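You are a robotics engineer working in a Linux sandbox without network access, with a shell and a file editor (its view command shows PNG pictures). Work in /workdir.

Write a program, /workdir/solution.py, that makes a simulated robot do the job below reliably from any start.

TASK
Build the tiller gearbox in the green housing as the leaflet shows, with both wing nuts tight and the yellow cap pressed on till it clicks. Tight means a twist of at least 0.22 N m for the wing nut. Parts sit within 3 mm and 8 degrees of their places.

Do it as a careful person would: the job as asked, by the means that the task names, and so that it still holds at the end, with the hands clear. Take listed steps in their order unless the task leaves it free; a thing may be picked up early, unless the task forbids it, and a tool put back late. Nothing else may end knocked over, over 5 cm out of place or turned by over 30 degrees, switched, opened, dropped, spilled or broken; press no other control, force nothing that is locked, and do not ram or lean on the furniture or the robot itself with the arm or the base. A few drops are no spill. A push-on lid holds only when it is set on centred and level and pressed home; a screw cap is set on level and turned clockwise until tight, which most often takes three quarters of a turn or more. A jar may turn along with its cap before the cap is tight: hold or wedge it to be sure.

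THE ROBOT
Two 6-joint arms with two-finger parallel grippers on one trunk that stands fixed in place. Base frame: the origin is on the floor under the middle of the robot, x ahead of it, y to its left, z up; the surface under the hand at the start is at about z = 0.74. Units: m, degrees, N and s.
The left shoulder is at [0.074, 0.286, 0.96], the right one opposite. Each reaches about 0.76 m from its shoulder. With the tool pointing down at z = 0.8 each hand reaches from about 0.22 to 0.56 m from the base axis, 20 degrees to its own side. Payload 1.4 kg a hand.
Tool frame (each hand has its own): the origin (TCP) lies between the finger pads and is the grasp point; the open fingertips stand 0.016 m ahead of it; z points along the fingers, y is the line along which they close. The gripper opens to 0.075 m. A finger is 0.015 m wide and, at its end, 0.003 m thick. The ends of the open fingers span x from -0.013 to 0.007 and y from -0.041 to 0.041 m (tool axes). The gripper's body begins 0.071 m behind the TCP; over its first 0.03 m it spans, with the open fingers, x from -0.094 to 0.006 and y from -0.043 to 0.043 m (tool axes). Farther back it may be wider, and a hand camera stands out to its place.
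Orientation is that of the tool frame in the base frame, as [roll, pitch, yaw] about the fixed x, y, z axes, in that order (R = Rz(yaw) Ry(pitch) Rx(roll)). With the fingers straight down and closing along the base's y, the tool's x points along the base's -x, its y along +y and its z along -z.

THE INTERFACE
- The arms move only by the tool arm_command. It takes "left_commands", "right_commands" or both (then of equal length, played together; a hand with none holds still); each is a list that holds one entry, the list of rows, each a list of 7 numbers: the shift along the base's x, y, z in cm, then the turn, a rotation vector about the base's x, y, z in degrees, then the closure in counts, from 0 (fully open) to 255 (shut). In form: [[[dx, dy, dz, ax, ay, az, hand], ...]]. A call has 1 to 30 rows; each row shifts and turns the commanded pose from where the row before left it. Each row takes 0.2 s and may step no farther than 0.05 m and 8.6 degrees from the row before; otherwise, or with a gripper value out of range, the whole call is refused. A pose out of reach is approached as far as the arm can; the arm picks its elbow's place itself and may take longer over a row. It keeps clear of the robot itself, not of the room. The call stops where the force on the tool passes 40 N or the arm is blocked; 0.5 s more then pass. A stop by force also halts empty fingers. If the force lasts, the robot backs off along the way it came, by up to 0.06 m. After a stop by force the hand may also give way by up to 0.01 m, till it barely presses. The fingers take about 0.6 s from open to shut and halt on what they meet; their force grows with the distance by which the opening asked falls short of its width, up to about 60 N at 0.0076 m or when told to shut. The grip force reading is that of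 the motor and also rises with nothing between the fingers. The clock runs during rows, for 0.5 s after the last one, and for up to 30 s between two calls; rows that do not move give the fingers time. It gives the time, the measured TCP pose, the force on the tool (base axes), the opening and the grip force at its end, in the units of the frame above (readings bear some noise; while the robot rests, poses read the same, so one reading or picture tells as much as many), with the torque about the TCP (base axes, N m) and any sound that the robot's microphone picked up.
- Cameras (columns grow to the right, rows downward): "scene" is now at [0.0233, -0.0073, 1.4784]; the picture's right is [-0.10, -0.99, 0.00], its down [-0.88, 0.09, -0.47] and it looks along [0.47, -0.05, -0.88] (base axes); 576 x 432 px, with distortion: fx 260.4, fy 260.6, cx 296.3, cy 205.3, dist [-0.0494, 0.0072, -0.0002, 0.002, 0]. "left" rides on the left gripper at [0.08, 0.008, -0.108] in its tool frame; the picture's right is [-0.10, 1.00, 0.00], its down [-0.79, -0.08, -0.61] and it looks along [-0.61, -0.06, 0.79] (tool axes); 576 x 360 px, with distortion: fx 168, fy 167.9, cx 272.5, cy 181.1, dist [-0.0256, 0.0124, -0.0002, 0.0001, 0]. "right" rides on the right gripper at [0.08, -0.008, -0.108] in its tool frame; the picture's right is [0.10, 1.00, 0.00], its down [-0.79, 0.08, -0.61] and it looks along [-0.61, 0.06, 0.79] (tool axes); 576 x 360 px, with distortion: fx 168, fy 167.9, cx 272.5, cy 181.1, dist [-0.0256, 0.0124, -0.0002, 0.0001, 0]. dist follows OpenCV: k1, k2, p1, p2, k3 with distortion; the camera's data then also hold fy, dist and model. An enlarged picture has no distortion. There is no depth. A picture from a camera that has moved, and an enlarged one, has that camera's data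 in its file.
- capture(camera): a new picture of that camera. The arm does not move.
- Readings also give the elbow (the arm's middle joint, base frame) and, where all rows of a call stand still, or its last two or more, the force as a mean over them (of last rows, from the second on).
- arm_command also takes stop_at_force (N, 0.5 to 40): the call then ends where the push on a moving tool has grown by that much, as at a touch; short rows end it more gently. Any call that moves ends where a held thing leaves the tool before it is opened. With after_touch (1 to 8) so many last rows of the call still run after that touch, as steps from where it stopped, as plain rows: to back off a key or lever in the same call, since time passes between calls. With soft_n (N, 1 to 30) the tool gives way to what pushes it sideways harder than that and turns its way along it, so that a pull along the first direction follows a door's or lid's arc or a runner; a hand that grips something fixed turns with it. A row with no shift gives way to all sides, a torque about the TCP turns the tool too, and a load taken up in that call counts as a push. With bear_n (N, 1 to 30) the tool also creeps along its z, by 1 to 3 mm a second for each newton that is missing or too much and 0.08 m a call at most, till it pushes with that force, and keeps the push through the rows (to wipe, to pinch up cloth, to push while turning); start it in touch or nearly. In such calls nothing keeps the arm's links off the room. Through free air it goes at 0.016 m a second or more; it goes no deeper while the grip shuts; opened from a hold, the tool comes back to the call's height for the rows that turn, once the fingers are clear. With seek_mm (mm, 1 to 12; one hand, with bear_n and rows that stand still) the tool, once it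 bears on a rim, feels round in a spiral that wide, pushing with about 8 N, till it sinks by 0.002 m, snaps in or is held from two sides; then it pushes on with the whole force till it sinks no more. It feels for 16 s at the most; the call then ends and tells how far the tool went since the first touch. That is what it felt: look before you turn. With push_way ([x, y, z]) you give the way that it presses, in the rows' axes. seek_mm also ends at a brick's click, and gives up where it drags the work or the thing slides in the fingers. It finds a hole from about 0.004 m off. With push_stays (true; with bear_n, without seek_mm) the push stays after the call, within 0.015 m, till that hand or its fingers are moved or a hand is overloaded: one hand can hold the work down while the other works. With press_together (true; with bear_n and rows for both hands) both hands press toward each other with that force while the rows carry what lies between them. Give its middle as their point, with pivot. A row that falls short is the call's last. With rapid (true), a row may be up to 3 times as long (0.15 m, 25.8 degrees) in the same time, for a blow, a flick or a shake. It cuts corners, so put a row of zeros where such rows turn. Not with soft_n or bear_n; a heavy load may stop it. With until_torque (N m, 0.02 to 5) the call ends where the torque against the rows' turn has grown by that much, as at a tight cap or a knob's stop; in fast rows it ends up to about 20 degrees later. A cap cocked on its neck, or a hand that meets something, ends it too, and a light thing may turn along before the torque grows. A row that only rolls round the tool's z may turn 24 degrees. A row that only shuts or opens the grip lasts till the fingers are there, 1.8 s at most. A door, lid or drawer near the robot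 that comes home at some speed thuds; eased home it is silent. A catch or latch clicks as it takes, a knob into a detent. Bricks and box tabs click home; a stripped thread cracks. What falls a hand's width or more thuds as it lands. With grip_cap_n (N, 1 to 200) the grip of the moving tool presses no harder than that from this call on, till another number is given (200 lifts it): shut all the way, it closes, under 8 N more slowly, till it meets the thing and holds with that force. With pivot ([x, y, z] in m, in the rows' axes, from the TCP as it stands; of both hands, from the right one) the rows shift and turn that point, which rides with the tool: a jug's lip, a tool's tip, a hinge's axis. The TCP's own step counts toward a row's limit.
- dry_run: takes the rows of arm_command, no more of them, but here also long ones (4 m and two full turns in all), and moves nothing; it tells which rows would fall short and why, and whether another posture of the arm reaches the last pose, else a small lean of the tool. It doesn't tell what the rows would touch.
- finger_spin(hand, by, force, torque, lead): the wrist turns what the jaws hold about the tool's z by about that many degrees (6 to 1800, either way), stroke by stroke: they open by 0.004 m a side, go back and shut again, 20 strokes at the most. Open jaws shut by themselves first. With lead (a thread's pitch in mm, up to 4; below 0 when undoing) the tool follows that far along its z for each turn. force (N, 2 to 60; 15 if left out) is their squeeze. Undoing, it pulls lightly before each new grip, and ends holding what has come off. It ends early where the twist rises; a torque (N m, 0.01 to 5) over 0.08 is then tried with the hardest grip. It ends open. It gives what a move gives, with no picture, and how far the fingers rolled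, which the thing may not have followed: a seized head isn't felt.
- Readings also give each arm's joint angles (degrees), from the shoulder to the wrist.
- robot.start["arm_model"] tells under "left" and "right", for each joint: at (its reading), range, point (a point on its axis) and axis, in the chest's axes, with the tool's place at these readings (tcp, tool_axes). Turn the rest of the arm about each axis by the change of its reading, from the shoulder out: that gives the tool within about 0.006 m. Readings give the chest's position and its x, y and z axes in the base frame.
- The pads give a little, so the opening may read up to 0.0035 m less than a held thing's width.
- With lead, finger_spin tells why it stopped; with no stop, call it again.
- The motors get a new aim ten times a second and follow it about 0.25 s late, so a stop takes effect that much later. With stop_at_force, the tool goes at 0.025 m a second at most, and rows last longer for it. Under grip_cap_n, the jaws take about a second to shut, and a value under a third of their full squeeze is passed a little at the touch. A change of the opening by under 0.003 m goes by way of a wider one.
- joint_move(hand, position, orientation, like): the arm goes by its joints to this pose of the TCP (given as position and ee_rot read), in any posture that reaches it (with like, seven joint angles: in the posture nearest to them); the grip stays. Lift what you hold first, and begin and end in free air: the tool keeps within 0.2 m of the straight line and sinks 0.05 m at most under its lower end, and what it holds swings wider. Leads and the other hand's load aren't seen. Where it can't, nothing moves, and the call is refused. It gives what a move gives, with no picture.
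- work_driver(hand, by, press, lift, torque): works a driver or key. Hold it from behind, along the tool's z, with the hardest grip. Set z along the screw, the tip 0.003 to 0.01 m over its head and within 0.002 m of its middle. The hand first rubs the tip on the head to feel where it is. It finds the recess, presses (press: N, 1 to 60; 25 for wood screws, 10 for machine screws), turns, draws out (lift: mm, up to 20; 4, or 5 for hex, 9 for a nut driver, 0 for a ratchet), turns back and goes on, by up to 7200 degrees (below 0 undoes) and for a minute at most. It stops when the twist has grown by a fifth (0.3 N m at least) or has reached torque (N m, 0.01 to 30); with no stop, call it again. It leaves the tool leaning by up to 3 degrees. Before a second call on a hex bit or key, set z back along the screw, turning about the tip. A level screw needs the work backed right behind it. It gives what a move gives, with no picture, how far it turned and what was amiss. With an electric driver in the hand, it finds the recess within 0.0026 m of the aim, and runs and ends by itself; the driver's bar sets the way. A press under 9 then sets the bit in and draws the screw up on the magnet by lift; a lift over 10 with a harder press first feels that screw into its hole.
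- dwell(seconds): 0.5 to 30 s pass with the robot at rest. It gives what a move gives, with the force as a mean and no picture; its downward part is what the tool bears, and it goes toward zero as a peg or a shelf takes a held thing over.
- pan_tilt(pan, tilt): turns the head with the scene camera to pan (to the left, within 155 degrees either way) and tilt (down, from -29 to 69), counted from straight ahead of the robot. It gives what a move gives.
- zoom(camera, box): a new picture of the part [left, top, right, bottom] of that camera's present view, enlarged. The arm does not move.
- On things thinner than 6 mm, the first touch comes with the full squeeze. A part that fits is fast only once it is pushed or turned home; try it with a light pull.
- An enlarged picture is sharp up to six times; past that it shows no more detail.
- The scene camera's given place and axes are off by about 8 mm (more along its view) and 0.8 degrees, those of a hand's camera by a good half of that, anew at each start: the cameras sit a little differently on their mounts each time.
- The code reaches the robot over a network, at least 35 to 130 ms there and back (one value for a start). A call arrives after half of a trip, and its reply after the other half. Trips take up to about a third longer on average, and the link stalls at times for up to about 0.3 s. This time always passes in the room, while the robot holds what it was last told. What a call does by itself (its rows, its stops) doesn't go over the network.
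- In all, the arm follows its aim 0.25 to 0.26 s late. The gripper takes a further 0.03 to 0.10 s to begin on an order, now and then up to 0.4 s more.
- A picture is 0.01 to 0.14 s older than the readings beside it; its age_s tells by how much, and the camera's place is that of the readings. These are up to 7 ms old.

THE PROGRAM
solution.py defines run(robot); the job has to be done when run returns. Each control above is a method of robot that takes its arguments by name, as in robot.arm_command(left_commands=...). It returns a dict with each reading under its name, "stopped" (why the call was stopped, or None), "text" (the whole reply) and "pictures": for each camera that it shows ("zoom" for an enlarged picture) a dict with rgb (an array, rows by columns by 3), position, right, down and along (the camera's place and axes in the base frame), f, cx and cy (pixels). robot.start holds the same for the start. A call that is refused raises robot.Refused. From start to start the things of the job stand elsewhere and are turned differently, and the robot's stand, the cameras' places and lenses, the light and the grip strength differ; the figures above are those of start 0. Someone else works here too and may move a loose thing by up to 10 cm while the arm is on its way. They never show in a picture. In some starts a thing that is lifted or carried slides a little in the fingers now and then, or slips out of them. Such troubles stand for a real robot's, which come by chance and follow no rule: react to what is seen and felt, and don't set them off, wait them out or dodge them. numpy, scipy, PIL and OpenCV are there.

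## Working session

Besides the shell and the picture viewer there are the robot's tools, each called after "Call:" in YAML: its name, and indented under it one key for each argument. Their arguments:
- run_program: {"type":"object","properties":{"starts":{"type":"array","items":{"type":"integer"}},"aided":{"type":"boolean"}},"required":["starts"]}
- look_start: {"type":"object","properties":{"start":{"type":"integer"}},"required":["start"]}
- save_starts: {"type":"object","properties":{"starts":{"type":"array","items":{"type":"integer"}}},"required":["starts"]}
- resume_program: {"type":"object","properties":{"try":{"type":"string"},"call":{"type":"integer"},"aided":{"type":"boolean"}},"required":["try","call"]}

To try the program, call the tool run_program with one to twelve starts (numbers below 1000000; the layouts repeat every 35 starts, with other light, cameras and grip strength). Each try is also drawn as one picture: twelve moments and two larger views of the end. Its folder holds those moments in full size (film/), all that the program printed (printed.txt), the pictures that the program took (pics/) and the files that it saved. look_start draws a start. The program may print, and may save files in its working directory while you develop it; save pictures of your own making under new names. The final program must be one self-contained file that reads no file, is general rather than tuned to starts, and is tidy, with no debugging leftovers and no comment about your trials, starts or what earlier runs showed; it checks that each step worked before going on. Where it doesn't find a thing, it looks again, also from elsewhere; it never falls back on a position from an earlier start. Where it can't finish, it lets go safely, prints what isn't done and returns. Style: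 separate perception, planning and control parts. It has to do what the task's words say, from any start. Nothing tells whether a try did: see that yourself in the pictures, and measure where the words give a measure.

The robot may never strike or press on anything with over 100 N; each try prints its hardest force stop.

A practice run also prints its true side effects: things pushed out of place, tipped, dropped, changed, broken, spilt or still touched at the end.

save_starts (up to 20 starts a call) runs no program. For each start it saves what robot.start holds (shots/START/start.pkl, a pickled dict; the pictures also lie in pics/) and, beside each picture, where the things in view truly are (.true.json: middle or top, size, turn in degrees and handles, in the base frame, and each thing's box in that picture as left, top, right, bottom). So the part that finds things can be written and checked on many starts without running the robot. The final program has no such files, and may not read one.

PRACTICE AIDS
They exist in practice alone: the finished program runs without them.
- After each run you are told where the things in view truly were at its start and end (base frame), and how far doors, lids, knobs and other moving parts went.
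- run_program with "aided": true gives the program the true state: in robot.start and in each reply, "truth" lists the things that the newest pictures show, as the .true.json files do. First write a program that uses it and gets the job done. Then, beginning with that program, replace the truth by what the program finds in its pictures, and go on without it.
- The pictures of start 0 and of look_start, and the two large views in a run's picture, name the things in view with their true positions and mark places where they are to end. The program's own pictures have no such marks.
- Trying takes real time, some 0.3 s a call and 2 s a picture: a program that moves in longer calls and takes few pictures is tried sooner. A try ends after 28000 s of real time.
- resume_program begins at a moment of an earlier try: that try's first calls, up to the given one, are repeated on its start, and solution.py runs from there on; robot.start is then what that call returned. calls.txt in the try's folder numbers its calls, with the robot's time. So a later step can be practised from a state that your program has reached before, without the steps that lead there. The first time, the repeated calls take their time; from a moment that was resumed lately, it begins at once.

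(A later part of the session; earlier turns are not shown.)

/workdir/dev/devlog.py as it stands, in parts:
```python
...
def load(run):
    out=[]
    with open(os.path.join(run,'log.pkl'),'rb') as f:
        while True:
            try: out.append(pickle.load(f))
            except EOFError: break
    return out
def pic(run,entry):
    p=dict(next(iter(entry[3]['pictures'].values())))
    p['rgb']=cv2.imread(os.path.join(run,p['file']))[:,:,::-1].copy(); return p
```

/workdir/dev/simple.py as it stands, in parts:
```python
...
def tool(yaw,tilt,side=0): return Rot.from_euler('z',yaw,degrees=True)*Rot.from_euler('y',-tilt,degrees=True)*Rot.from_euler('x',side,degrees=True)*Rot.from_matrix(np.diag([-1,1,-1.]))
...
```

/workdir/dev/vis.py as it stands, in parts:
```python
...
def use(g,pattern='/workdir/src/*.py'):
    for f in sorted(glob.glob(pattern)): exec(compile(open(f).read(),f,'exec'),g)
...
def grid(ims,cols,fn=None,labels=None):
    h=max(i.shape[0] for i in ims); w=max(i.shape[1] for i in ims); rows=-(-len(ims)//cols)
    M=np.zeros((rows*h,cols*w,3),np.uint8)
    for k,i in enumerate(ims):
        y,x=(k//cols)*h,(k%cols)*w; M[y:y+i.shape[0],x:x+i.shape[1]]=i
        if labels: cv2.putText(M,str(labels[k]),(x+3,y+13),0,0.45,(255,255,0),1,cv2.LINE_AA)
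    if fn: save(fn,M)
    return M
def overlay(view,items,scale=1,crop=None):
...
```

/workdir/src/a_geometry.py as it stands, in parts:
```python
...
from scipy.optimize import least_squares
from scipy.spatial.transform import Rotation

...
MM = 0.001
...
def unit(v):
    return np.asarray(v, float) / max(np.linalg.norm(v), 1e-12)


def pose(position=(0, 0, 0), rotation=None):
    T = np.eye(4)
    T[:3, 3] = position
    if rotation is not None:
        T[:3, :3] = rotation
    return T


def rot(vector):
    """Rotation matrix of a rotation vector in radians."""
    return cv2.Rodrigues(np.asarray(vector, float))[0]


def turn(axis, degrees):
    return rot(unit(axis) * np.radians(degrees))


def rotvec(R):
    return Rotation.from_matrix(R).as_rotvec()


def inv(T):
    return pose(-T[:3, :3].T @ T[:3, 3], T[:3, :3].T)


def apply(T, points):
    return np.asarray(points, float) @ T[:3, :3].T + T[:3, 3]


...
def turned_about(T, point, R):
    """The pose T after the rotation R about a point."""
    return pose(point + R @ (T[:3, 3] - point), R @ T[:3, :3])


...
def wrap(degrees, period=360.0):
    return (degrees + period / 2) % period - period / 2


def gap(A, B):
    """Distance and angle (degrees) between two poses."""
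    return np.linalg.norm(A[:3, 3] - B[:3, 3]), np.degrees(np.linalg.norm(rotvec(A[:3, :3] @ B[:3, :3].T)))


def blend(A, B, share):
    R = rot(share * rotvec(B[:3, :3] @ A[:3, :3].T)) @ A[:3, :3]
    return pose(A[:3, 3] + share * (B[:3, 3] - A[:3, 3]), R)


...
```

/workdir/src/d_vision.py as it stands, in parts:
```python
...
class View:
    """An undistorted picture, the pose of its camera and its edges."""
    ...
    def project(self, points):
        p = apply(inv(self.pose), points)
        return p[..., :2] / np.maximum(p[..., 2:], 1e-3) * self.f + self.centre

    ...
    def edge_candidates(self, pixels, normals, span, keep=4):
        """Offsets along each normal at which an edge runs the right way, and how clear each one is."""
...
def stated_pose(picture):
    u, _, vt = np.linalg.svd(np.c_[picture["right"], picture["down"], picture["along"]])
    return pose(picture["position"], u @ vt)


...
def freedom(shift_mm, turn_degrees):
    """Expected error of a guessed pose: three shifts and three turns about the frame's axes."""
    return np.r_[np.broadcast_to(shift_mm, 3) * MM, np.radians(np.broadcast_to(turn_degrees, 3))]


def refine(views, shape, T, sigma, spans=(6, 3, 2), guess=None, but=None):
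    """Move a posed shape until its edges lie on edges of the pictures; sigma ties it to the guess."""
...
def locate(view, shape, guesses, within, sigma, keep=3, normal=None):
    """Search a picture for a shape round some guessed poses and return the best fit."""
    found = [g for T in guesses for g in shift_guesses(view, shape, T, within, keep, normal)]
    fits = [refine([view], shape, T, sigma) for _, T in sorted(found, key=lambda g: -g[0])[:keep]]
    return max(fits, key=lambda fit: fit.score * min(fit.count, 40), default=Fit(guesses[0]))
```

View /workdir/view/f.png

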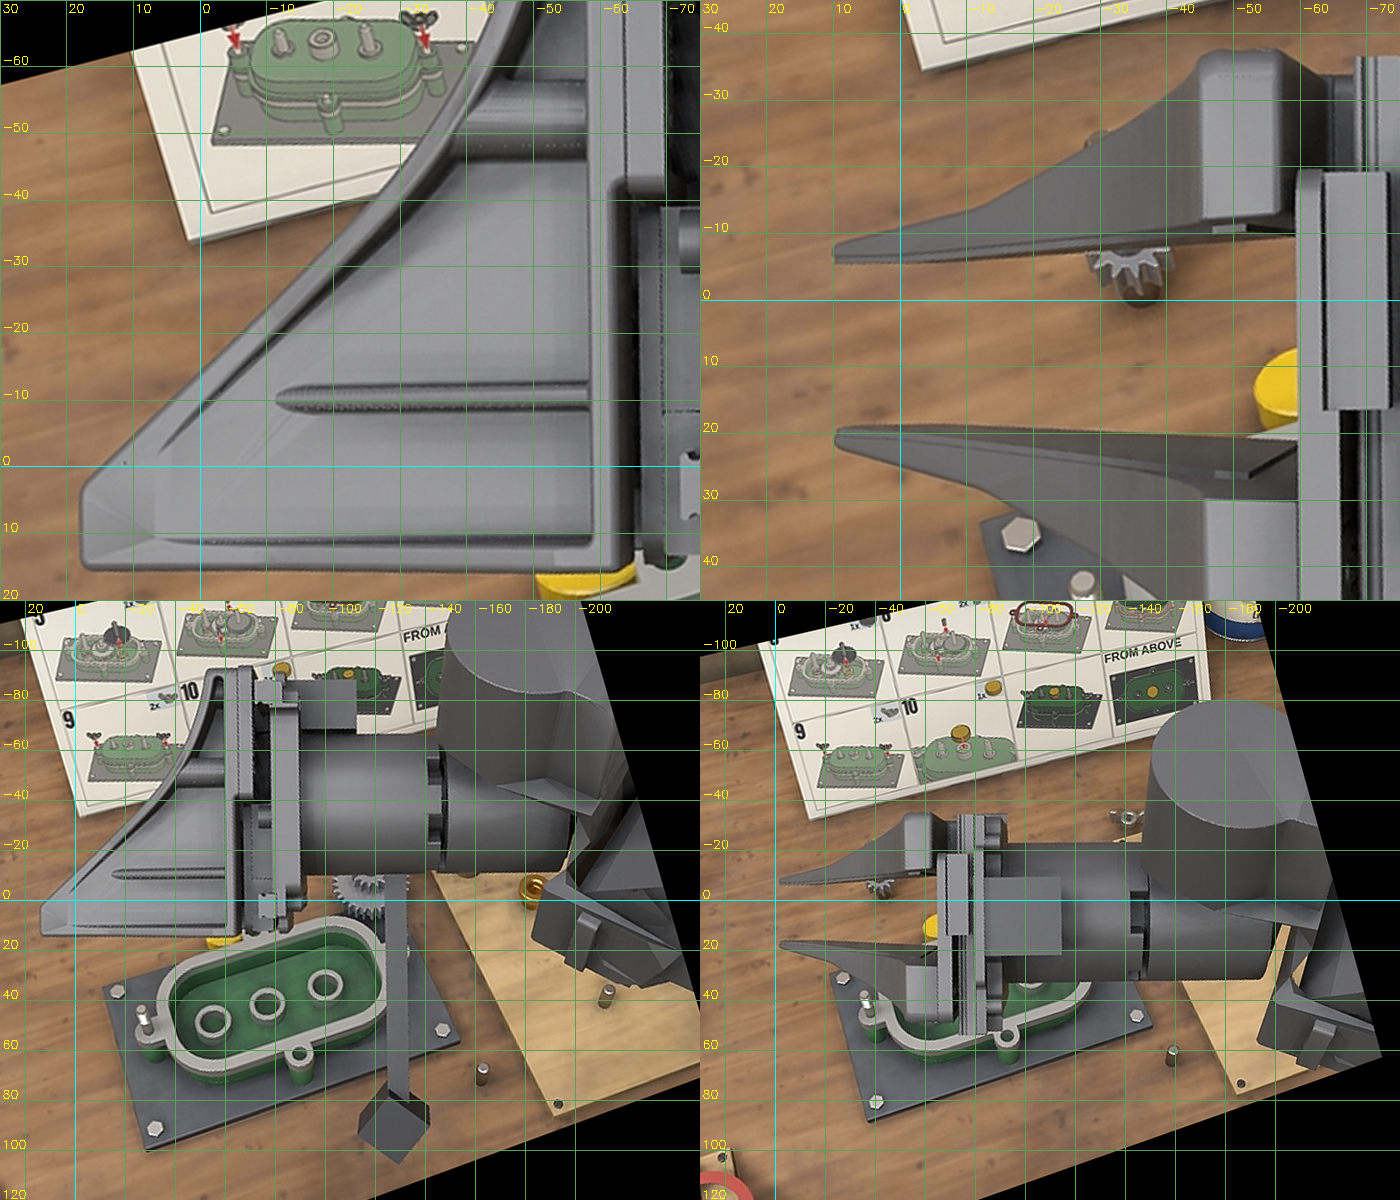

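```bash
cd /workdir; cat > src/f_kinematics.py <<'E'


# ======================================================================================
# Planning: the arm's joints
# ======================================================================================

def turns(axis, radians):
    """Rotation matrices about one axis for an array of angles."""
    K = np.cross(np.eye(3), axis)
    a = np.asarray(radians)[..., None, None]
    return np.eye(3) + np.sin(a) * K + (1 - np.cos(a)) * K @ K


def signed_angle(axis, a, b):
    """The angle in radians about an axis that brings a nearest to b."""
    return np.arctan2(np.cross(a, b) @ axis, (a * b).sum(-1) - (a @ axis) * (b @ axis))


def undone(R, v):
    return np.einsum("...ji,...j->...i", R, v)


class Kinematics:
    """One arm: a turning base, three parallel hinges, and two wrist joints whose axes cross."""

    JOINTS = [0, 1, 3, 4, 5, 6]

    def __init__(self, model, chest):
        self.at = np.radians(model["at"])[self.JOINTS]
        self.range = np.radians(model["range"])[self.JOINTS]
        self.points = np.array(model["point"])[self.JOINTS] + chest
        self.axes = np.array([unit(model["axis"][k]) for k in self.JOINTS])
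        u, _, vt = np.linalg.svd(np.array(model["tool_axes"]).T)
        self.tool = pose(np.array(model["tcp"]) + chest, u @ vt)
        self.base = self.points[0]
        self.wrist = self.points[5] + self.axes[5] * ((self.points[4] - self.points[5]) @ self.axes[5])

    def forward(self, q):
        """The tool's pose for each set of joint angles."""
        q = np.asarray(q)
        T = self.tool
        for k in range(5, -1, -1):
            step = np.zeros(q.shape[:-1] + (4, 4))
            step[..., :3, :3] = turns(self.axes[k], q[..., k] - self.at[k])
            step[..., :3, 3], step[..., 3, 3] = self.points[k] - step[..., :3, :3] @ self.points[k], 1
            T = step @ T
        return T

    def jacobian(self, q, point):
        """How a point that rides with the tool shifts and turns with each joint."""
        T = self.forward(q)
        return np.array([difference(moved @ inv(T) @ pose(point), pose(point))
                         for moved in self.forward(q + 1e-4 * np.eye(6))]).T / 1e-4

    def inverse(self, T):
        """Joint angles for each pose, with the elbow up; NaN where the arm is too short."""
        T, hinge = np.asarray(T), self.axes[1]
        R = T[..., :3, :3] @ self.tool[:3, :3].T
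        wrist = T[..., :3, 3] + R @ (self.wrist - self.tool[:3, 3]) - self.base
        first = signed_angle(self.axes[0], self.wrist - self.base, wrist)
        base_turn = turns(self.axes[0], first)
        wrist, R = undone(base_turn, wrist) + self.base, np.swapaxes(base_turn, -1, -2) @ R
        forward = np.sign(self.axes[5] @ self.tool[:3, 2]) * self.axes[5]
        pitch = signed_angle(hinge, forward, R @ forward)
        pitch_turn = turns(hinge, pitch)
        R = np.swapaxes(pitch_turn, -1, -2) @ R
        fifth = signed_angle(self.axes[4], forward, R @ forward)
        sixth = signed_angle(self.axes[5], self.axes[4], undone(turns(self.axes[4], fifth), R @ self.axes[4]))
        span = wrist - pitch_turn @ (self.wrist - self.points[3]) - self.points[1]
        upper, fore = self.points[2] - self.points[1], self.points[3] - self.points[2]
        bent = signed_angle(hinge, upper, fore)
        cosine = ((span ** 2).sum(-1) - upper @ upper - fore @ fore) / (2 * np.linalg.norm(upper) * np.linalg.norm(fore))
        elbow = np.sign(bent) * np.arccos(np.where(np.abs(cosine) <= 1, cosine, np.nan)) - bent
        shoulder = signed_angle(hinge, upper + turns(hinge, elbow) @ fore, span)
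        q = np.stack([first, shoulder, elbow, pitch - shoulder - elbow, fifth, sixth], -1) + self.at
        middle = self.range.mean(1)
        return middle + wrap(q - middle, 2 * np.pi)

    def slack(self, q):
        """How many degrees the tightest joint is from its end; the elbow counts as ending before it is straight."""
        low = self.range[:, 0] + np.radians([0, 0, 8, 0, 0, 0])
        return np.nan_to_num(np.degrees(np.minimum(q - low, self.range[:, 1] - q).min(-1)), nan=-90)
E
python3 - <<'E'
import re
s=open('/workdir/src/a_geometry.py').read()
s=s.replace('''def gap(A, B):
    """Distance and angle (degrees) between two poses."""
    return np.linalg.norm(A[:3, 3] - B[:3, 3]), np.degrees(np.linalg.norm(rotvec(A[:3, :3] @ B[:3, :3].T)))
''','''def difference(A, B):
    """The shift and the rotation vector that take pose B to pose A."""
    return np.r_[A[:3, 3] - B[:3, 3], rotvec(A[:3, :3] @ B[:3, :3].T)]


def stepped(T, step):
    return pose(T[:3, 3] + step[:3], rot(step[3:]) @ T[:3, :3])


def gap(A, B):
    """Distance and angle (degrees) between two poses."""
    step = difference(A, B)
    return np.linalg.norm(step[:3]), np.degrees(np.linalg.norm(step[3:]))
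''')
s=s.replace('''def blend(A, B, share):
    R = rot(share * rotvec(B[:3, :3] @ A[:3, :3].T)) @ A[:3, :3]
    return pose(A[:3, 3] + share * (B[:3, 3] - A[:3, 3]), R)
''','''def blend(A, B, share):
    return stepped(A, share * difference(B, A))
''')
open('/workdir/src/a_geometry.py','w').write(s)
E
cat > dev/t1.py <<'E'
from vis import *
import pickle,time
use(globals())
run='runs/005_start0'; L=load(run); E={e[0]:e for e in L}; st=L[0][3]
def tool_pose(r,h): return pose(r[h+'_position'],Rotation.from_euler('xyz',r[h+'_ee_rot'],degrees=True).as_matrix())
for h in ('left','right'):
    K=Kinematics(st['arm_model'][h],st['chest position'])
    rs=[e[3] for e in L if h+'_position' in e[3]]
    Ts=np.array([tool_pose(r,h) for r in rs]); qs=np.radians([r[h+'_joint angles'] for r in rs])[:,K.JOINTS]
    t=time.time(); q=K.inverse(Ts); print(time.time()-t)
    print(np.nanmax(np.abs(np.degrees(q-qs)),0),np.isnan(q).any(1).sum()); F=K.forward(q); print(np.nanmax(np.abs(F-Ts)))
    print(np.degrees(qs.min(0)),np.degrees(qs.max(0)))
    print(K.jacobian(qs[0],Ts[0][:3,3]))
E
python3 dev/t1.py
```

```text
0.002017498016357422
[0.12  0.321 0.652 0.385 0.115 0.103] 1
9.578120778064303e-06
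[-47.6 -24.6  15.2  28.5  68.2 -47.4] [ 50.6  72.2 142.9  81.9 112.   43.9]
[[-0.243  0.021 -0.161 -0.173  0.116 -0.   ]
 [-0.208 -0.02   0.155  0.167  0.12  -0.044]
 [ 0.    -0.298 -0.222  0.03  -0.03   0.   ]
 [-0.     0.695  0.695  0.695  0.719 -0.01 ]
 [-0.     0.719  0.719  0.719 -0.695  0.002]
 [-1.    -0.    -0.    -0.     0.009  1.   ]]
0.0017633438110351562
[0.144 0.153 0.243 0.192 0.149 0.097] 0
1.3743342546661264e-05
[-47.2 -27.2  36.7 -37.2  55.1 -72.6] [ 48.5  59.7 150.2  87.9 111.9  96.7]
[[ 0.198  0.021 -0.174 -0.178 -0.112  0.   ]
 [ 0.17  -0.019  0.158  0.162 -0.122  0.043]
 [ 0.    -0.239 -0.223  0.029  0.032 -0.001]
 [ 0.     0.673  0.673  0.673 -0.74  -0.001]
 [-0.     0.74   0.74   0.74   0.673 -0.022]
 [ 1.    -0.    -0.    -0.    -0.014 -1.   ]]
```

```bash
cd /workdir; cat > dev/t1.py <<'E'
from vis import *
import pickle,time,os
use(globals())
run='runs/005_start0'; L=load(run); E={e[0]:e for e in L}; st=L[0][3]
def tool_pose(r,h): return pose(r[h+'_position'],Rotation.from_euler('xyz',r[h+'_ee_rot'],degrees=True).as_matrix())
H0=pose((0.424,-0.064,0.74),turn(UP,-90))
if not os.path.exists('/tmp/fix5.pkl'):
    D={}
    for h,ns in (('right',range(19,48,2)),('left',range(95,114,2))):
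        D[h]=[]
        for n in ns:
            v=View(pic(run,E[n]))
            f=locate(v,HOUSING,[turned_about(H0,apply(H0,HOUSING.middle),turn(UP,a)) for a in (-4,-2,0,2,4)],0.04,freedom(20,8),keep=2)
            f=refine([v],HOUSING,f.T,freedom(20,8),spans=(10,6,3,2))
            print(h,n,round(f.score,2),f.count,np.array(E[n-1][3][h+'_joint angles']))
            if f.score>0.5: D[h].append((n,E[n-1][3],v.pose,f.T))
    pickle.dump(D,open('/tmp/fix5.pkl','wb'))
D=pickle.load(open('/tmp/fix5.pkl','rb'))
for h in D:
    K=Kinematics(st['arm_model'][h],st['chest position'])
    rows=[]
    for n,r,C,T in D[h]:
        Tr=tool_pose(r,h); q=K.inverse(Tr); M=inv(Tr)@C
        if np.degrees(q[2])>20: rows.append((n,q,M,inv(C)@T))
    def torque(q):
        # gravity torque per joint of a mass at the wrist/gripper + arm
        T=K.forward(q); J=K.jacobian(q,apply(T,[-0.04,0,-0.12])); return -J[2]
    for name,free in (('delta',[0,0,0]),('delta+mount+H',[1,1,0]),('+gravity',[1,1,1])):
        def res(x,prior=True):
            out=[]
            Hh=stepped(H0,np.r_[x[12:14],0,0,0,x[14]])
            for n,q,M,CT in rows:
                Tt=K.forward(q+x[:6]+x[15:21]*torque(q)); Tm=Hh@inv(CT)@inv(stepped(M,x[6:12]))
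                d=difference(Tm,Tt); out.append(np.r_[d[:3]/MM,np.degrees(d[3:])*3])
            if not prior: return np.array(out)
            return np.r_[np.ravel(out),x[:6]/0.05,x[6:9]/(0.003*free[0]+1e-7),x[9:12]/(0.006*free[0]+1e-7),x[12:15]/(0.01*free[1]+1e-7),x[15:21]/(0.1*free[2]+1e-7)]
        x=least_squares(res,np.zeros(21),x_scale=1e-2).x; r=res(x,False)
        print(h,name,'rms mm',np.sqrt((r[:,:3]**2).mean(0)),'deg',np.sqrt((r[:,3:]**2).mean(0))/3,'\n  delta',np.degrees(x[:6]),'mount',x[6:9]/MM,np.degrees(x[9:12]),'H',x[12:14]/MM,np.degrees(x[14]),'grav deg/m',np.degrees(x[15:]))
    print(np.c_[[n for n,*_ in rows],r[:,:3],r[:,3:]/3].round(1))
E
rm -f /tmp/fix5.pkl; python3 dev/t1.py | tail -42
```

```text
left 99 0.77 883 [ 46.2  54.6   0.   47.8  62.4 104.6  43.7]
left 101 0.71 904 [ 44.9  61.8   0.   35.1  71.6  80.4 -43.8]
left 103 0.37 874 [ 44.1  70.3   0.   19.8  79.3  83.6 -16.1]
left 105 0.75 975 [43.8 72.2  0.  15.2 81.9 85.1 -5.2]
left 107 0.76 819 [ 50.6  54.7   0.   46.5  60.7 112.    5.9]
left 109 0.75 915 [38.6 54.3  0.  47.6 59.9 68.2 -6.4]
left 111 0.78 877 [41.8 63.8  0.  18.1 80.8 81.1 -3. ]
left 113 0.74 835 [44.8 62.6  0.  37.5 68.1 90.1 -0.3]
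right delta rms mm [1.654 1.755 0.619] deg [0.169 0.126 0.185] 
  delta [-0.03  -0.499  0.95  -1.506 -1.035  2.079] mount [ 0. -0. -0.] [0. 0. 0.] H [-0. -0.] 2.7839285104745337e-10 grav deg/m [-0. -0.  0.  0. -0.  0.]
right delta+mount+H rms mm [0.606 0.604 0.525] deg [0.124 0.109 0.184] 
  delta [-0.388 -0.27   0.86  -1.628 -1.108  1.634] mount [ 3.317 -0.948 -1.596] [ 0.058 -0.056  0.046] H [-0.204 -3.994] 0.0960684845180781 grav deg/m [ 0.  0. -0.  0. -0.  0.]
right +gravity rms mm [0.579 0.561 0.412] deg [0.117 0.105 0.185] 
  delta [-0.388 -1.683  1.176 -1.586 -1.115  1.636] mount [ 3.483 -0.912 -0.659] [ 0.061 -0.102  0.045] H [-1.104 -4.503] 0.09455095988976377 grav deg/m [-0.     2.594 -0.195  2.21   0.678  0.071]
[[19.   1.6 -0.9  0.4  0.1 -0.1 -0.2]
 [21.   0.9 -0.5  0.9  0.2 -0.1 -0. ]
 [23.  -0.1  0.5 -0.1 -0.1 -0.1  0.1]
 [25.  -0.4  0.3  0.4 -0.2  0.   0.1]
 [27.  -0.4 -0.4  0.2 -0.  -0.   0. ]
 [29.   0.4 -0.5 -0.5  0.1  0.2 -0.2]
 [31.   0.1 -0.5 -0.1 -0.  -0.1 -0.3]
 [33.  -0.5  1.   0.2 -0.1 -0.1  0.3]
 [35.  -0.7  0.9  0.1 -0.1 -0.   0.4]
 [37.  -0.3  0.   0.2 -0.1 -0.1  0.1]
 [39.  -0.   0.3  0.   0.1 -0.1 -0. ]
 [41.   0.   0.2 -0.3 -0.1  0.1  0. ]
 [43.  -0.  -0.8 -0.7  0.2 -0.  -0.3]
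 [45.  -0.3  0.4 -0.7 -0.1  0.2 -0. ]
 [47.  -0.4  0.1  0.1 -0.2  0.  -0. ]]
left delta rms mm [3.715 3.284 4.694] deg [0.861 0.861 0.232] 
  delta [-0.936  1.182 -2.693  3.013  0.908 -1.53 ] mount [-0.  0.  0.] [ 0.  0. -0.] H [-0.  0.] 5.027552260518611e-10 grav deg/m [ 0. -0.  0.  0. -0.  0.]
left delta+mount+H rms mm [2.618 3.028 4.118] deg [0.709 0.566 0.084] 
  delta [ 1.507 -2.049  3.246  1.011  1.778  1.347] mount [-1.977  1.35   0.737] [ 0.163 -0.175 -0.069] H [-21.199  -7.707] 0.6633098457704499 grav deg/m [-0. -0.  0.  0.  0.  0.]
left +gravity rms mm [2.617 2.974 3.98 ] deg [0.635 0.544 0.083] 
  delta [1.496 2.764 0.031 1.505 1.815 1.329] mount [-2.415  1.492  1.001] [ 0.21  -0.138 -0.073] H [-19.061  -9.538] 0.6564425115155598 grav deg/m [ 0.    -7.991  5.838  5.953  1.975  0.276]
[[ 95.   -1.6   2.9  -3.5   0.3   0.7   0.1]
 [ 97.   -0.3   0.7  -1.1   0.4   0.1  -0. ]
 [ 99.   -1.8  -0.2  -2.7   0.6   1.    0. ]
 [101.   -2.6   3.3  -3.5   0.    0.1  -0.1]
 [107.    3.9  -5.6   7.2  -0.9  -0.4   0.1]
 [109.   -1.5   1.7  -1.4  -0.   -0.2  -0.2]
 [113.    4.2  -2.7   4.9  -1.2  -0.6   0. ]]
```

```bash
cd /workdir; cat >> dev/t1.py <<'E'
h='left'; M0=inv(tool_pose(st,h))@stated_pose(st['pictures'][h]); print(M0)
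for n,r,C,T in D[h]:
    Tr=tool_pose(r,h); d=difference(C,Tr@M0); e=difference(H0@inv(T)@Tr,Tr)
    print(n,(d[:3]/MM).round(1),np.degrees(d[3:]).round(2),'true-read',(e[:3]/MM).round(1),np.degrees(e[3:]).round(1),E[n][3]['pictures']['zoom'].get('age_s'),round(r['t']-E[n-3][3].get('t',0),2),len(E[n-1][2][h+'_commands'][0]),r[h+'_joint angles'])
E
python3 dev/t1.py | tail -14; head -8 runs/006_start13/out.txt; cat runs/006_start7/out.txt | head -14
```

```text
 [113.    4.2  -2.7   4.9  -1.2  -0.6   0. ]]
[[-0.098 -0.786 -0.611  0.079]
 [ 0.995 -0.078 -0.06   0.01 ]
 [-0.001 -0.614  0.79  -0.108]
 [ 0.     0.     0.     1.   ]]
95 [-1.   0.5  0.2] [ 0.11 -0.03  0.06] true-read [ 5.7 12.8 -0.7] [ 2.5  1.2 -0.3] 0.016 88.8 21 [44.2, 60.3, 0.0, 38.3, 65.9, 89.1, -0.3]
97 [-1.1  1.1 -0.2] [ 0.06 -0.03  0.02] true-read [ 4.8 13.1 -4. ] [ 2.7  1.2 -0.2] 0.016 1.3 3 [44.7, 40.7, 0.0, 73.0, 37.1, 90.0, -0.4]
99 [-0.1 -0.2 -0.3] [0.02 0.01 0.06] true-read [ 6.  12.6 -0.7] [ 2.6  1.  -0.5] 0.047 2.4 8 [46.2, 54.6, 0.0, 47.8, 62.4, 104.6, 43.7]
101 [-0.9  2.2  0.1] [ 0.13 -0.08  0.05] true-read [ 3.3 12.2 -0.4] [ 2.5  0.7 -0.6] 0.022 3.6 15 [44.9, 61.8, 0.0, 35.1, 71.6, 80.4, -43.8]
105 [-1.5  1.5 -0.4] [0.26 0.15 0.01] true-read [-0.3 14.7 -2.1] [ 2.4  1.1 -0.8] 0.024 1.2 21 [43.8, 72.2, 0.0, 15.2, 81.9, 85.1, -5.2]
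107 [-1.1  0.5 -1.3] [-0.01 -0.09  0.05] true-read [11.8  5.3 11. ] [ 1.  -0.4 -0.4] 0.023 1.7 5 [50.6, 54.7, 0.0, 46.5, 60.7, 112.0, 5.9]
109 [-0.9  1.5  0.2] [ 0.03 -0.05 -0.06] true-read [ 4.3 10.9 -1.5] [ 2.5  1.  -0.5] 0.035 2.3 7 [38.6, 54.3, 0.0, 47.6, 59.9, 68.2, -6.4]
111 [-1.4  0.8 -0.2] [ 0.22  0.12 -0.04] true-read [ -3.7  19.2 -16.2] [ 4.6  3.5 -0.5] 0.015 1.2 4 [41.8, 63.8, 0.0, 18.1, 80.8, 81.1, -3.0]
113 [-1.1  0.9  2.1] [-0.24 -0.32  0.06] true-read [12.1  7.1  8.4] [ 1.  -0.3 -0.4] 0.015 1.2 2 [44.8, 62.6, 0.0, 37.5, 68.1, 90.1, -0.3]
housing 0.7938661233273695 [0.512 0.09  0.74 ]
first 0.75 read-target [-54.157 -96.576  18.4  ] true-read [ 4.176 23.108 11.199] [ 1.754 -5.053  1.609] [0.2, 1.1, -0.1] None
dwell 0.19 read-target [-53.857 -96.276  18.4  ] true-read [-5.066 16.156  1.975] [ 0.375 -5.208  2.165] [2.1, -0.3, 0.6] None
from(-40, 0, 0) 0.73 read-target [-50.157 -92.976  25.1  ] true-read [-4.595 19.675 -2.897] [-0.282 -2.361  1.866] [-1.9, -0.4, 0.6] None
  dwell 0.73 read-target [-49.557 -92.476  25.8  ] true-read [-4.551 19.575 -2.955] [-0.285 -2.342  1.865] [-1.0, -0.8, 1.3] None
from(0, 40, 0) 0.66 read-target [ -48.257 -133.776   19.1  ] true-read [-7.023 16.023 -5.338] [-0.404 -2.388  1.874] [5.1, 3.1, 1.4] None
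  dwell 0.66 read-target [ -50.157 -134.576   16.9  ] true-read [-6.8   15.906 -5.02 ] [-0.357 -2.418  1.873] [-1.4, -0.6, -1.1] None
from(0, -40, 0) 0.71 read-target [ -51.057 -133.876   27.7  ] true-read [-6.285 15.146 -4.215] [-0.212 -2.415  1.771] [-5.7, -2.8, -2.1] None
housing 0.8221252681501583 [ 0.375 -0.022  0.734]
first 0.81 read-target [4.523 0.237 1.2  ] true-read [ 2.153 -2.897 -8.897] [ 1.555 -0.231  0.594] [-2.3, -3.4, -1.2] None
dwell 0.81 read-target [4.623 0.437 1.4  ] true-read [ 2.151 -2.984 -8.916] [ 1.545 -0.216  0.597] [-1.4, -1.2, -0.3] None
from(-40, 0, 0) 0.82 read-target [3.023 0.737 1.8  ] true-read [ 1.306 -2.174 -8.777] [ 1.504 -0.318  0.71 ] [-3.1, -2.9, -0.6] None
  dwell 0.82 read-target [3.023 1.037 2.1  ] true-read [ 1.305 -2.248 -8.912] [ 1.494 -0.3    0.728] [-0.4, -0.4, -0.7] None
from(0, 40, 0) 0.81 read-target [ 4.423  1.137 -3.1  ] true-read [ 1.286 -2.105 -9.77 ] [ 1.412 -0.215  0.726] [2.8, 3.0, 0.0] None
  dwell 0.81 read-target [ 4.423  0.437 -3.   ] true-read [ 1.623 -2.372 -9.375] [ 1.459 -0.261  0.688] [-0.3, 0.0, 0.0] None
from(0, -40, 0) 0.82 read-target [4.923 1.237 2.3  ] true-read [ 1.508 -2.322 -8.575] [ 1.574 -0.234  0.735] [-2.9, -2.1, 0.1] None
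  dwell 0.82 read-target [4.923 1.537 2.5  ] true-read [ 1.539 -2.394 -8.664] [ 1.566 -0.243  0.723] [-0.4, -0.8, -0.2] None
from(0, 0, 40) 0.81 read-target [6.023 2.037 2.8  ] true-read [ 2.1   -2.975 -8.782] [ 1.543 -0.211  0.649] [-0.2, -1.0, 0.9] None
  dwell 0.82 read-target [5.623 2.037 2.8  ] true-read [ 1.85  -2.552 -8.837] [ 1.529 -0.229  0.71 ] [-0.6, -0.1, -0.3] None
from(0, 0, -20) 0.81 read-target [ 4.023  0.437 -6.2  ] true-read [ 1.982 -2.869 -9.603] [ 1.473 -0.145  0.619] [-0.2, 0.0, -1.3] None
  dwell 0.81 read-target [ 3.923  0.837 -5.8  ] true-read [ 1.52  -2.432 -9.094] [ 1.524 -0.198  0.698] [0.7, 0.4, 0.0] None
   servo [ 1.628 -0.966  1.247]
```

```bash
cd /workdir; cat > src/c_robot.py <<'E'


# The gripper in the tool's frame, in mm. Sections are given as z, the least x, and the finger's thickness.
TIP_Z, FRONT_X, FULL_OPENING = 16.0, 6.5, 75.2
FINGER = np.array([(TIP_Z, -5.5, 3.0), (-6, -27.5, 8.3), (-38, -60, 22.0), (-50, -94, 24.0), (-62, -94, 24.0)])
HAND_BOXES = (((-94, -43, -95), (6.5, 43, -62)), ((-75, -31, -200), (-13, 31, -95)),
              ((68, -24, -137), (106, 24, -99)), ((-13, -14, -128), (68, 14, -116)))


class Gripper:
    """The fingers at one opening, with the hand behind them."""

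    middle = np.zeros(3)

    def __init__(self, opening):
        self.inner = opening / MM / 2
        self.pieces = [ConvexHull(np.vstack([self.section(z, side) for z in ends]) * MM).equations
                       for side in (1, -1) for ends in zip(FINGER[:, 0], FINGER[1:, 0])]

    def section(self, z, side):
        """The four corners of a finger at one depth: front inner, front outer, back outer, back inner."""
        back, thickness = (np.interp(-z, -FINGER[:, 0], FINGER[:, k]) for k in (1, 2))
        inner, outer = side * self.inner, side * (self.inner + thickness)
        return np.array([(FRONT_X, inner, z), (FRONT_X, outer, z), (back, outer, z), (back, inner, z)])

    def hides(self, points, eye, skin=-0.5 * MM):
        hidden = np.zeros(len(points), bool)
        for planes in self.pieces:
            start, slope = points @ planes[:, :3].T + planes[:, 3] + skin, (eye - points) @ planes[:, :3].T
            t = -start / np.where(np.abs(slope) < 1e-12, 1e-12, slope)
            hidden |= np.where(slope < 0, t, 0).max(1).clip(0) < np.where(slope >= 0, t, 1).min(1)
        return hidden

    def edges(self, eye):
        """The outline of the fingers' ends as the hand camera sees it."""
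        lines = []
        for side in (1, -1):
            tip, neck, root = (self.section(z, side) for z in (TIP_Z, -5, -30))
            lines += [(tip[0], tip[1]), (tip[1], neck[1]), (tip[0], root[0])]
            if side * eye[1] < (self.inner - 5) * MM:
                lines += [(tip[0], tip[3]), (tip[3], root[3])]
        points = [np.linspace(a, b, 2 + int(np.linalg.norm(b - a) / 0.7))[1:-1] for a, b in lines]
        return np.vstack(points) * MM, np.vstack([np.tile(unit(p[-1] - p[0]), (len(p), 1)) for p in points])

    def probes(self):
        """Points all over the surface, and the room that each one needs for the gaps between them."""
        rings = []
        for side in (1, -1):
            for z in (TIP_Z, 13, 10, 6, 2, -3, -8, -14, -21, -29, -38, -50, -62):
                rings.append(ring(self.section(z, side), 3.5 + (TIP_Z - z) * 0.12))
        for low, high in HAND_BOXES:
            for z in np.linspace(low[2], high[2], 2 + (high[2] - low[2]) // 30):
                rings.append(ring([(low[0], low[1], z), (high[0], low[1], z), (high[0], high[1], z), (low[0], high[1], z)], 16))
        points = np.vstack(rings)
        return points * MM, np.clip((TIP_Z - points[:, 2]) * 0.07, 0, 7) * MM


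def ring(corners, step):
    corners = np.asarray(corners, float)
    return np.vstack([np.linspace(a, b, 1 + int(np.linalg.norm(b - a) / step), endpoint=False)
                      for a, b in zip(corners, np.roll(corners, -1, 0))])
E
sed -i 's/^from scipy.spatial.transform import Rotation/from scipy.spatial import ConvexHull\nfrom scipy.spatial.transform import Rotation/' src/a_geometry.py
cat > dev/t1.py <<'E'
from vis import *
use(globals())
def tool_pose(r,h): return pose(r[h+'_position'],Rotation.from_euler('xyz',r[h+'_ee_rot'],degrees=True).as_matrix())
ims=[]
print(len(Gripper(0.03).probes()[0]))
for run in ('runs/006_start0','runs/006_start7'):
    L=load(run); st=L[0][3]
    for k,e in [(k,e) for k,e in enumerate(L) if e[1]=='zoom'][-6:]:
        h=e[2]['camera']; r=L[k-1][3]; M=inv(tool_pose(st,h))@stated_pose(st['pictures'][h])
        v=View(pic(run,e),M); g=Gripper(r[h+'_gripper_width'])
        f=locate(v,g,[np.eye(4)],0.012,freedom(5,0.4)); f=refine([v],g,f.T,freedom(5,0.4),guess=np.eye(4))
        print(run,h,r[h+'_gripper_width'],round(f.score,2),f.T[:3,3]/MM,np.degrees(rotvec(f.T[:3,:3])),f.spread[:3]/MM, M[:3,3]/MM)
        ims.append(overlay(v,[(g,f.T)],1)[20:250])
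grid(ims,3,'view/f.png')
E
rm -f view/*; python3 dev/t1.py
```

```text
660
runs/006_start0 right 0.075 0.35 [-1.063  0.945 -0.942] [-0.213 -0.101 -0.145] [0.088 0.055 0.194] [  79.48    -8.44  -108.436]
runs/006_start0 right 0.0401 0.38 [0.711 0.753 0.406] [-0.808 -0.089  0.064] [0.153 0.038 0.422] [  79.48    -8.44  -108.436]
runs/006_start0 right 0.0103 0.38 [-5.696  1.016 -2.036] [ 0.159  0.053 -0.409] [0.735 0.098 1.432] [  79.48    -8.44  -108.436]
runs/006_start0 left 0.0751 0.27 [-0.211  2.579 -0.851] [ 0.208  0.023 -0.015] [0.089 0.096 0.248] [  79.382    9.572 -107.514]
runs/006_start0 left 0.0398 0.3 [ 0.294  2.469 -2.256] [ 0.39   0.111 -0.445] [0.134 0.057 0.351] [  79.382    9.572 -107.514]
runs/006_start0 left 0.0102 0.4 [-1.94   2.403  1.661] [0.575 0.072 0.454] [0.721 0.074 1.512] [  79.382    9.572 -107.514]
runs/006_start7 right 0.0752 0.34 [ 1.69  -1.405 -2.57 ] [-0.397 -0.18   0.045] [0.09  0.06  0.214] [  79.604   -8.006 -108.22 ]
runs/006_start7 right 0.0399 0.31 [-1.507 -1.279 -6.598] [-0.378  0.076  0.092] [0.135 0.065 0.339] [  79.604   -8.006 -108.22 ]
runs/006_start7 right 0.01 0.44 [-3.41  -1.288 -3.868] [-0.766  0.069 -0.514] [0.621 0.065 1.245] [  79.604   -8.006 -108.22 ]
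runs/006_start7 left 0.0747 0.24 [4.243 4.599 4.08 ] [ 0.453 -0.01   0.119] [0.127 0.096 0.322] [  80.849    9.238 -107.512]
runs/006_start7 left 0.04 0.31 [10.008  2.759 -0.071] [ 0.374 -0.132  0.304] [0.138 0.042 0.357] [  80.849    9.238 -107.512]
runs/006_start7 left 0.0097 0.5 [ 2.034  2.456 -1.737] [0.893 0.06  0.518] [0.477 0.058 1.021] [  80.849    9.238 -107.512]
```

View /workdir/view/f.png

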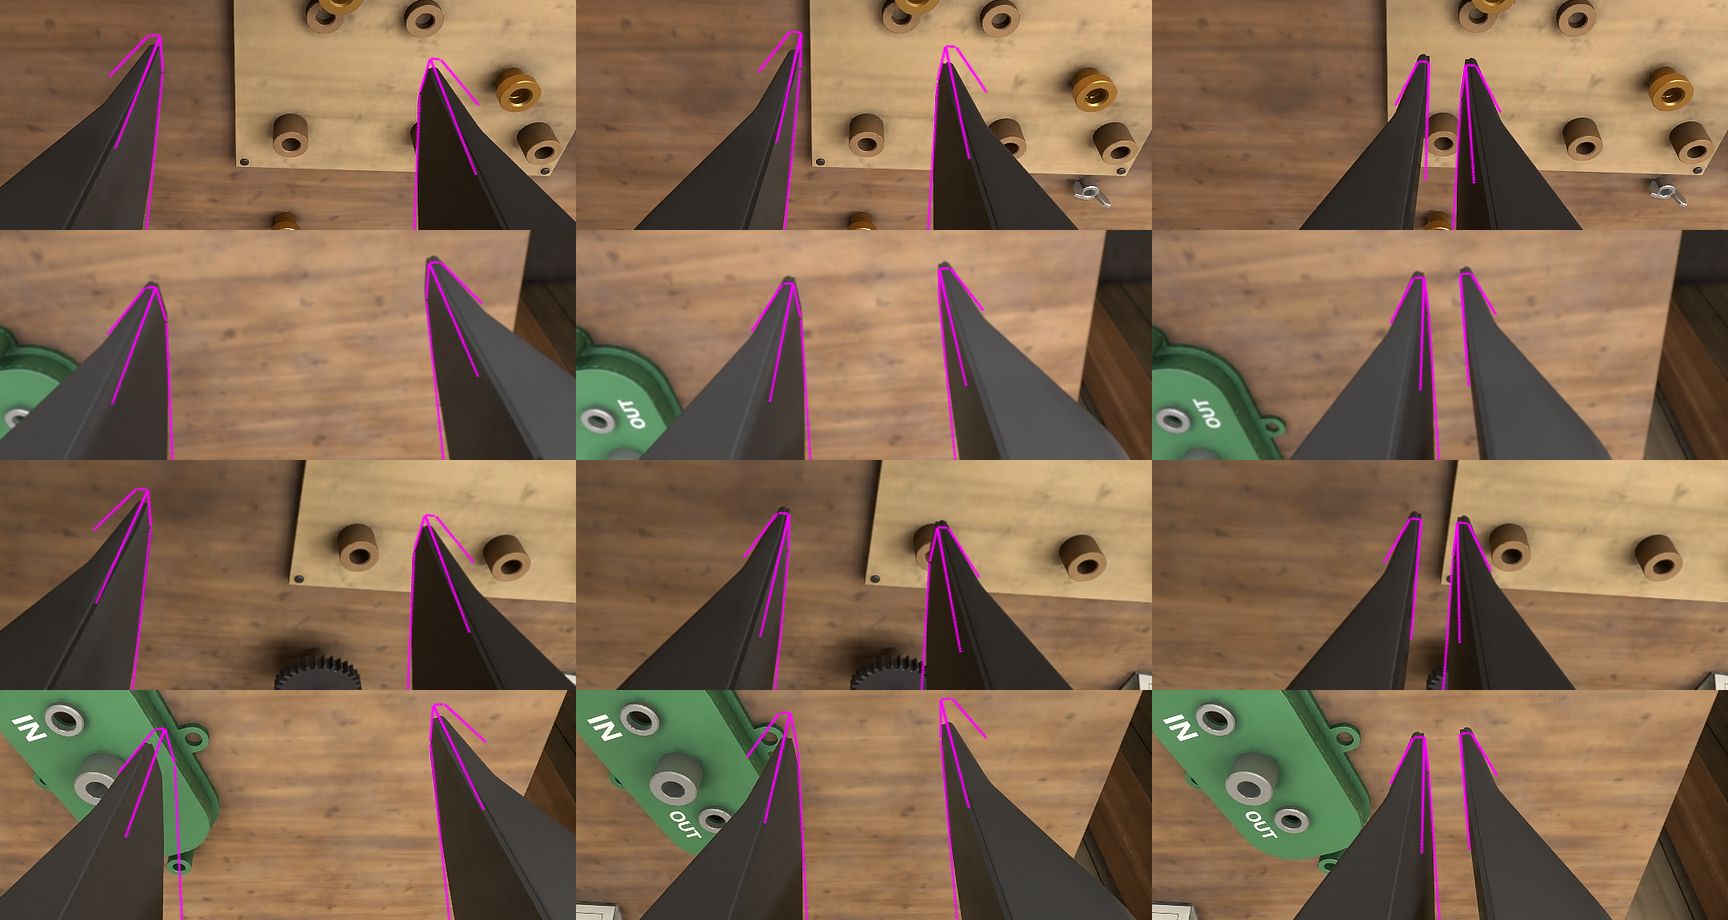

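```bash
cd /workdir; cat > dev/t1.py <<'E'
from vis import *
use(globals())
def tool_pose(r,h): return pose(r[h+'_position'],Rotation.from_euler('xyz',r[h+'_ee_rot'],degrees=True).as_matrix())
for run,h in (('runs/006_start0','left'),('runs/006_start7','right')):
    L=load(run); st=L[0][3]; M=inv(tool_pose(st,h))@stated_pose(st['pictures'][h])
    phis=np.arange(30,46,0.02); us=np.arange(-0.5,0.5,0.0005)
    U,PH=np.meshgrid(us,np.radians(phis)); D=np.dstack([-np.sin(PH),U,np.cos(PH)])
    data=[]
    for k,e in [(k,e) for k,e in enumerate(L) if e[1]=='zoom'][-6:]:
        if e[2]['camera']!=h: continue
        v=View(pic(run,e),M); im=cv2.remap(v.rgb,v.project(v.eye+D).astype('f'),None,cv2.INTER_LINEAR,borderMode=cv2.BORDER_REPLICATE).astype(float)
        s=cv2.GaussianBlur(im[...,0]-im[...,2],(0,0),1.5); data.append((L[k-1][3][h+'_gripper_width'],s<(35 if h=='left' else 32)))
    print(run,h,M[:3,3]/MM)
    first=None
    for i,ph in enumerate(phis):
        obs=[]
        for w,m in data:
            for side in (1,-1):
                u0=(side*(w/2+0.001)-M[1,3])/0.14; j=np.argmin(abs(us-u0)); lab,n=ndimage.label(m[i])
                near=[l for l in np.unique(lab[max(j-25,0):j+25]) if l]
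                if not near: continue
                l=min(near,key=lambda l:abs(us[lab==l]-u0).min()); uu=us[lab==l]*side
                obs.append((w,side,uu.min(),uu.max()))
        if len(obs)<6: continue
        if first is None: first=i
        if (i-first) not in (0,5,10,20,35,50,75,100,150,200,250,300,400,500): continue
        o=np.array(obs); out=[]
        for col,sel in ((3,o[:,0]<(0.08 if ph<39 else 0.05)),(2,o[:,0]>0.03)):
            p=o[sel]; A=np.c_[p[:,col],-np.ones(len(p)),p[:,1]]; x=np.linalg.lstsq(A,p[:,0]/2,rcond=None)[0]
            out+=[(M[0,3]-x[0]*np.sin(np.radians(ph)))/MM,x[1]/MM,(M[2,3]+x[0]*np.cos(np.radians(ph)))/MM,x[2]/MM,np.abs(A@x-p[:,0]/2).max()/MM]
        print(round(ph,2),'outer x,t,z,ycam,res',np.round(out[:5],2),'inner',np.round(out[5:],2))
E
python3 dev/t1.py
```

```text
runs/006_start0 left [  79.382    9.572 -107.514]
30.54 outer x,t,z,ycam,res [ 6.65  2.89 15.77  7.11  0.1 ] inner [ 4.64  0.62 19.17  7.28  0.  ]
30.64 outer x,t,z,ycam,res [ 6.6   3.01 15.37  7.13  0.13] inner [ 4.42  0.54 19.03  7.24  0.04]
30.74 outer x,t,z,ycam,res [ 6.54  3.14 14.97  7.13  0.15] inner [ 4.04  0.55 19.17  7.24  0.02]
30.94 outer x,t,z,ycam,res [ 6.51  3.34 14.05  7.13  0.12] inner [ 3.44  0.56 19.17  7.24  0.  ]
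31.24 outer x,t,z,ycam,res [ 6.52  3.57 12.61  7.12  0.12] inner [ 2.46  0.61 19.3   7.23  0.  ]
31.54 outer x,t,z,ycam,res [ 6.6   3.82 11.06  7.1   0.12] inner [ 1.63  0.65 19.16  7.19  0.02]
32.04 outer x,t,z,ycam,res [6.66 4.18 8.68 7.07 0.14] inner [-0.48  0.87 20.09  7.24  0.02]
32.54 outer x,t,z,ycam,res [6.72 4.57 6.37 7.09 0.17] inner [-1.76  0.8  19.66  7.24  0.04]
33.54 outer x,t,z,ycam,res [6.56 5.4  2.34 7.12 0.18] inner [-4.68  0.75 19.31  7.23  0.04]
34.54 outer x,t,z,ycam,res [ 6.79  6.09 -2.05  7.12  0.12] inner [-7.26  0.84 18.36  7.22  0.  ]
35.54 outer x,t,z,ycam,res [ 7.03  6.71 -6.23  7.11  0.1 ] inner [-9.25  0.91 16.56  7.22  0.02]
36.54 outer x,t,z,ycam,res [ 7.01  7.57 -9.84  7.2   0.16] inner [-10.24   0.57  13.43   6.98   0.02]
38.54 outer x,t,z,ycam,res [ 10.65   9.23 -21.23   7.3    1.08] inner [-14.41   0.76  10.22   7.13   0.06]
40.54 outer x,t,z,ycam,res [  7.59  12.74 -23.58   7.15   0.03] inner [-17.84   0.74   6.16   7.07   0.04]
runs/006_start7 right [  79.604   -8.006 -108.22 ]
31.76 outer x,t,z,ycam,res [ 5.29  2.25 11.82 -6.55  0.24] inner [ 4.07  1.32 13.79 -7.17  0.04]
31.86 outer x,t,z,ycam,res [ 5.01  2.65 11.81 -6.68  0.19] inner [ 3.71  0.76 13.9  -7.14  0.02]
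31.96 outer x,t,z,ycam,res [ 4.8   2.84 11.68 -6.71  0.17] inner [ 3.5   0.43 13.77 -6.99  0.05]
32.16 outer x,t,z,ycam,res [ 4.71  3.08 10.9  -6.72  0.15] inner [ 3.23  0.14 13.25 -6.89  0.07]
32.46 outer x,t,z,ycam,res [ 4.65  3.33  9.61 -6.75  0.16] inner [ 2.76 -0.05 12.59 -6.78  0.13]
32.76 outer x,t,z,ycam,res [ 4.6   3.59  8.35 -6.77  0.14] inner [ 1.81  0.03 12.67 -6.81  0.13]
33.26 outer x,t,z,ycam,res [ 4.63  3.96  6.1  -6.79  0.12] inner [-0.55  0.44 13.99 -6.89  0.09]
33.76 outer x,t,z,ycam,res [ 4.58  4.37  4.01 -6.82  0.12] inner [-1.95  0.41 13.79 -6.88  0.09]
34.76 outer x,t,z,ycam,res [ 4.35  5.24  0.21 -6.89  0.12] inner [-5.67  0.73 14.66 -6.96  0.04]
35.76 outer x,t,z,ycam,res [ 4.45  5.87 -3.87 -6.93  0.08] inner [-7.42  0.38 12.63 -6.81  0.11]
36.76 outer x,t,z,ycam,res [ 4.41  6.52 -7.56 -6.93  0.08] inner [-9.91  0.69 11.61 -6.96  0.  ]
37.76 outer x,t,z,ycam,res [  4.48   7.14 -11.23  -6.95   0.06] inner [-11.6    0.68   9.53  -7.     0.  ]
39.76 outer x,t,z,ycam,res [  5.34   9.08 -18.96  -6.98   0.01] inner [-15.06   0.59   5.56  -6.94   0.02]
41.76 outer x,t,z,ycam,res [  5.44  11.62 -25.15  -6.97   0.01] inner [-18.56   0.54   1.72  -6.98   0.06]
```

```bash
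cd /workdir; cat > dev/t1.py <<'E'
from vis import *
use(globals())
def tool_pose(r,h): return pose(r[h+'_position'],Rotation.from_euler('xyz',r[h+'_ee_rot'],degrees=True).as_matrix())
obs=[]; m=0
init={('runs/006_start0','left'):(0,2.4,1.5),('runs/006_start0','right'):(-4,1,-1),('runs/006_start7','right'):(-2,-1.2,-3),('runs/006_start7','left'):(3,2.6,0)}
for k4,(run,h) in enumerate(init):
    L=load(run); st=L[0][3]; M=inv(tool_pose(st,h))@stated_pose(st['pictures'][h])
    for k,e in [(k,e) for k,e in enumerate(L) if e[1]=='zoom'][-6:]:
        w=L[k-1][3][h+'_gripper_width']
        if e[2]['camera']==h and w>0.03: obs.append((k4,View(pic(run,e),M),w/MM/2))
# lines: A0 A1 B0 B1 C0 C1 D0 D1
P=np.array([(6.3,3.5,11.5),(6.3,6.9,-8),(6.3,8.2,-13),(6.3,12.5,-25),(3,0.6,16),(-4,0.6,16),(-8,0.6,14),(-18,0.6,4),(5.5,1.0,15.5),(5.5,2.3,15.5)],float)
free=[(0,1),(1,1),(2,1),(3,1),(4,1),(5,1),(6,2),(7,2),(6,1),(7,1),(8,0),(9,0)]
def pts(x,k4,half):
    Q=P.copy()
    for i,(a,b) in enumerate(free): Q[a,b]+=x[i]
    out=[];tan=[]
    for side in (1,-1):
        for j in range(0,len(Q),2):
            a,b=[np.array([q[0],side*(half+q[1]),q[2]]) for q in Q[j:j+2]]; n=int(np.linalg.norm(P[j]-P[j+1])/0.5)+2
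            out.append(np.linspace(a,b,n)); tan.append(np.tile(unit(b-a),(n,1)))
    o=x[len(free)+6*k4:][:6]; R=rot(np.radians(o[3:]))
    return (np.vstack(out)@R.T+o[:3])*MM,np.vstack(tan)@R.T
x=np.zeros(len(free)+24)
for k4,o in enumerate(init.values()): x[len(free)+6*k4:][:3]=o
for span in (14,10,8,6,4,3,3):
    T=[]
    for k4,v,half in obs:
        p,t=pts(x,k4,half); px=v.project(p); al=v.project(p+t*1e-4)-px; al/=np.linalg.norm(al,axis=1,keepdims=True); n=np.c_[-al[:,1],al[:,0]]
        pl,cl=v.edge_candidates(px,n,span); T.append((px+pl[:,:1]*n,n,cl[:,0]))
    def res(x):
        r=[((v.project(pts(x,k4,half)[0])-t)*n).sum(1)*c for (k4,v,half),(t,n,c) in zip(obs,T)]
        return np.concatenate(r+[x[:len(free)]/2,(x[len(free):].reshape(4,6)/[5,5,5,0.3,0.3,0.3]).ravel()])
    x=least_squares(res,x,loss='cauchy',f_scale=span/4).x
    print(span,np.median(np.abs(res(x))))
Q=P.copy()
for i,(a,b) in enumerate(free): Q[a,b]+=x[i]
print(Q.round(2)); print(x[len(free):].reshape(4,6))
ims=[]
for k4,v,half in obs:
    im=v.rgb.copy()
    for u,w in v.project(pts(x,k4,half)[0])[::2]: cv2.circle(im,(int(u*16),int(w*16)),8,(255,0,255),-1,cv2.LINE_AA,4)
    ims.append(im[20:200])
grid(ims,2,'view/f.png')
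E
rm -f view/*; python3 dev/t1.py
```

```text
14 0.19715655877994331
10 0.18273673167629767
8 0.1761691817030055
6 0.17370924305195212
4 0.1673464725390616
3 0.1617802020466479
3 0.16097578628349252
[[  6.3    3.62  11.5 ]
 [  6.3    6.98  -8.  ]
 [  6.3    8.24 -13.  ]
 [  6.3   13.17 -25.  ]
 [  3.     0.1   16.  ]
 [ -4.     0.07  16.  ]
 [ -8.     0.11  12.58]
 [-18.     0.12   1.58]
 [  6.45   1.    15.5 ]
 [  6.72   2.3   15.5 ]]
[[ 0.299  2.368  1.901 -0.091 -0.827 -0.287]
 [-3.81   0.863 -0.822 -0.204 -0.45  -0.343]
 [-1.614 -1.124 -2.688  0.207 -0.49   0.001]
 [ 4.901  2.421 -3.539 -0.099  0.006 -0.483]]
```

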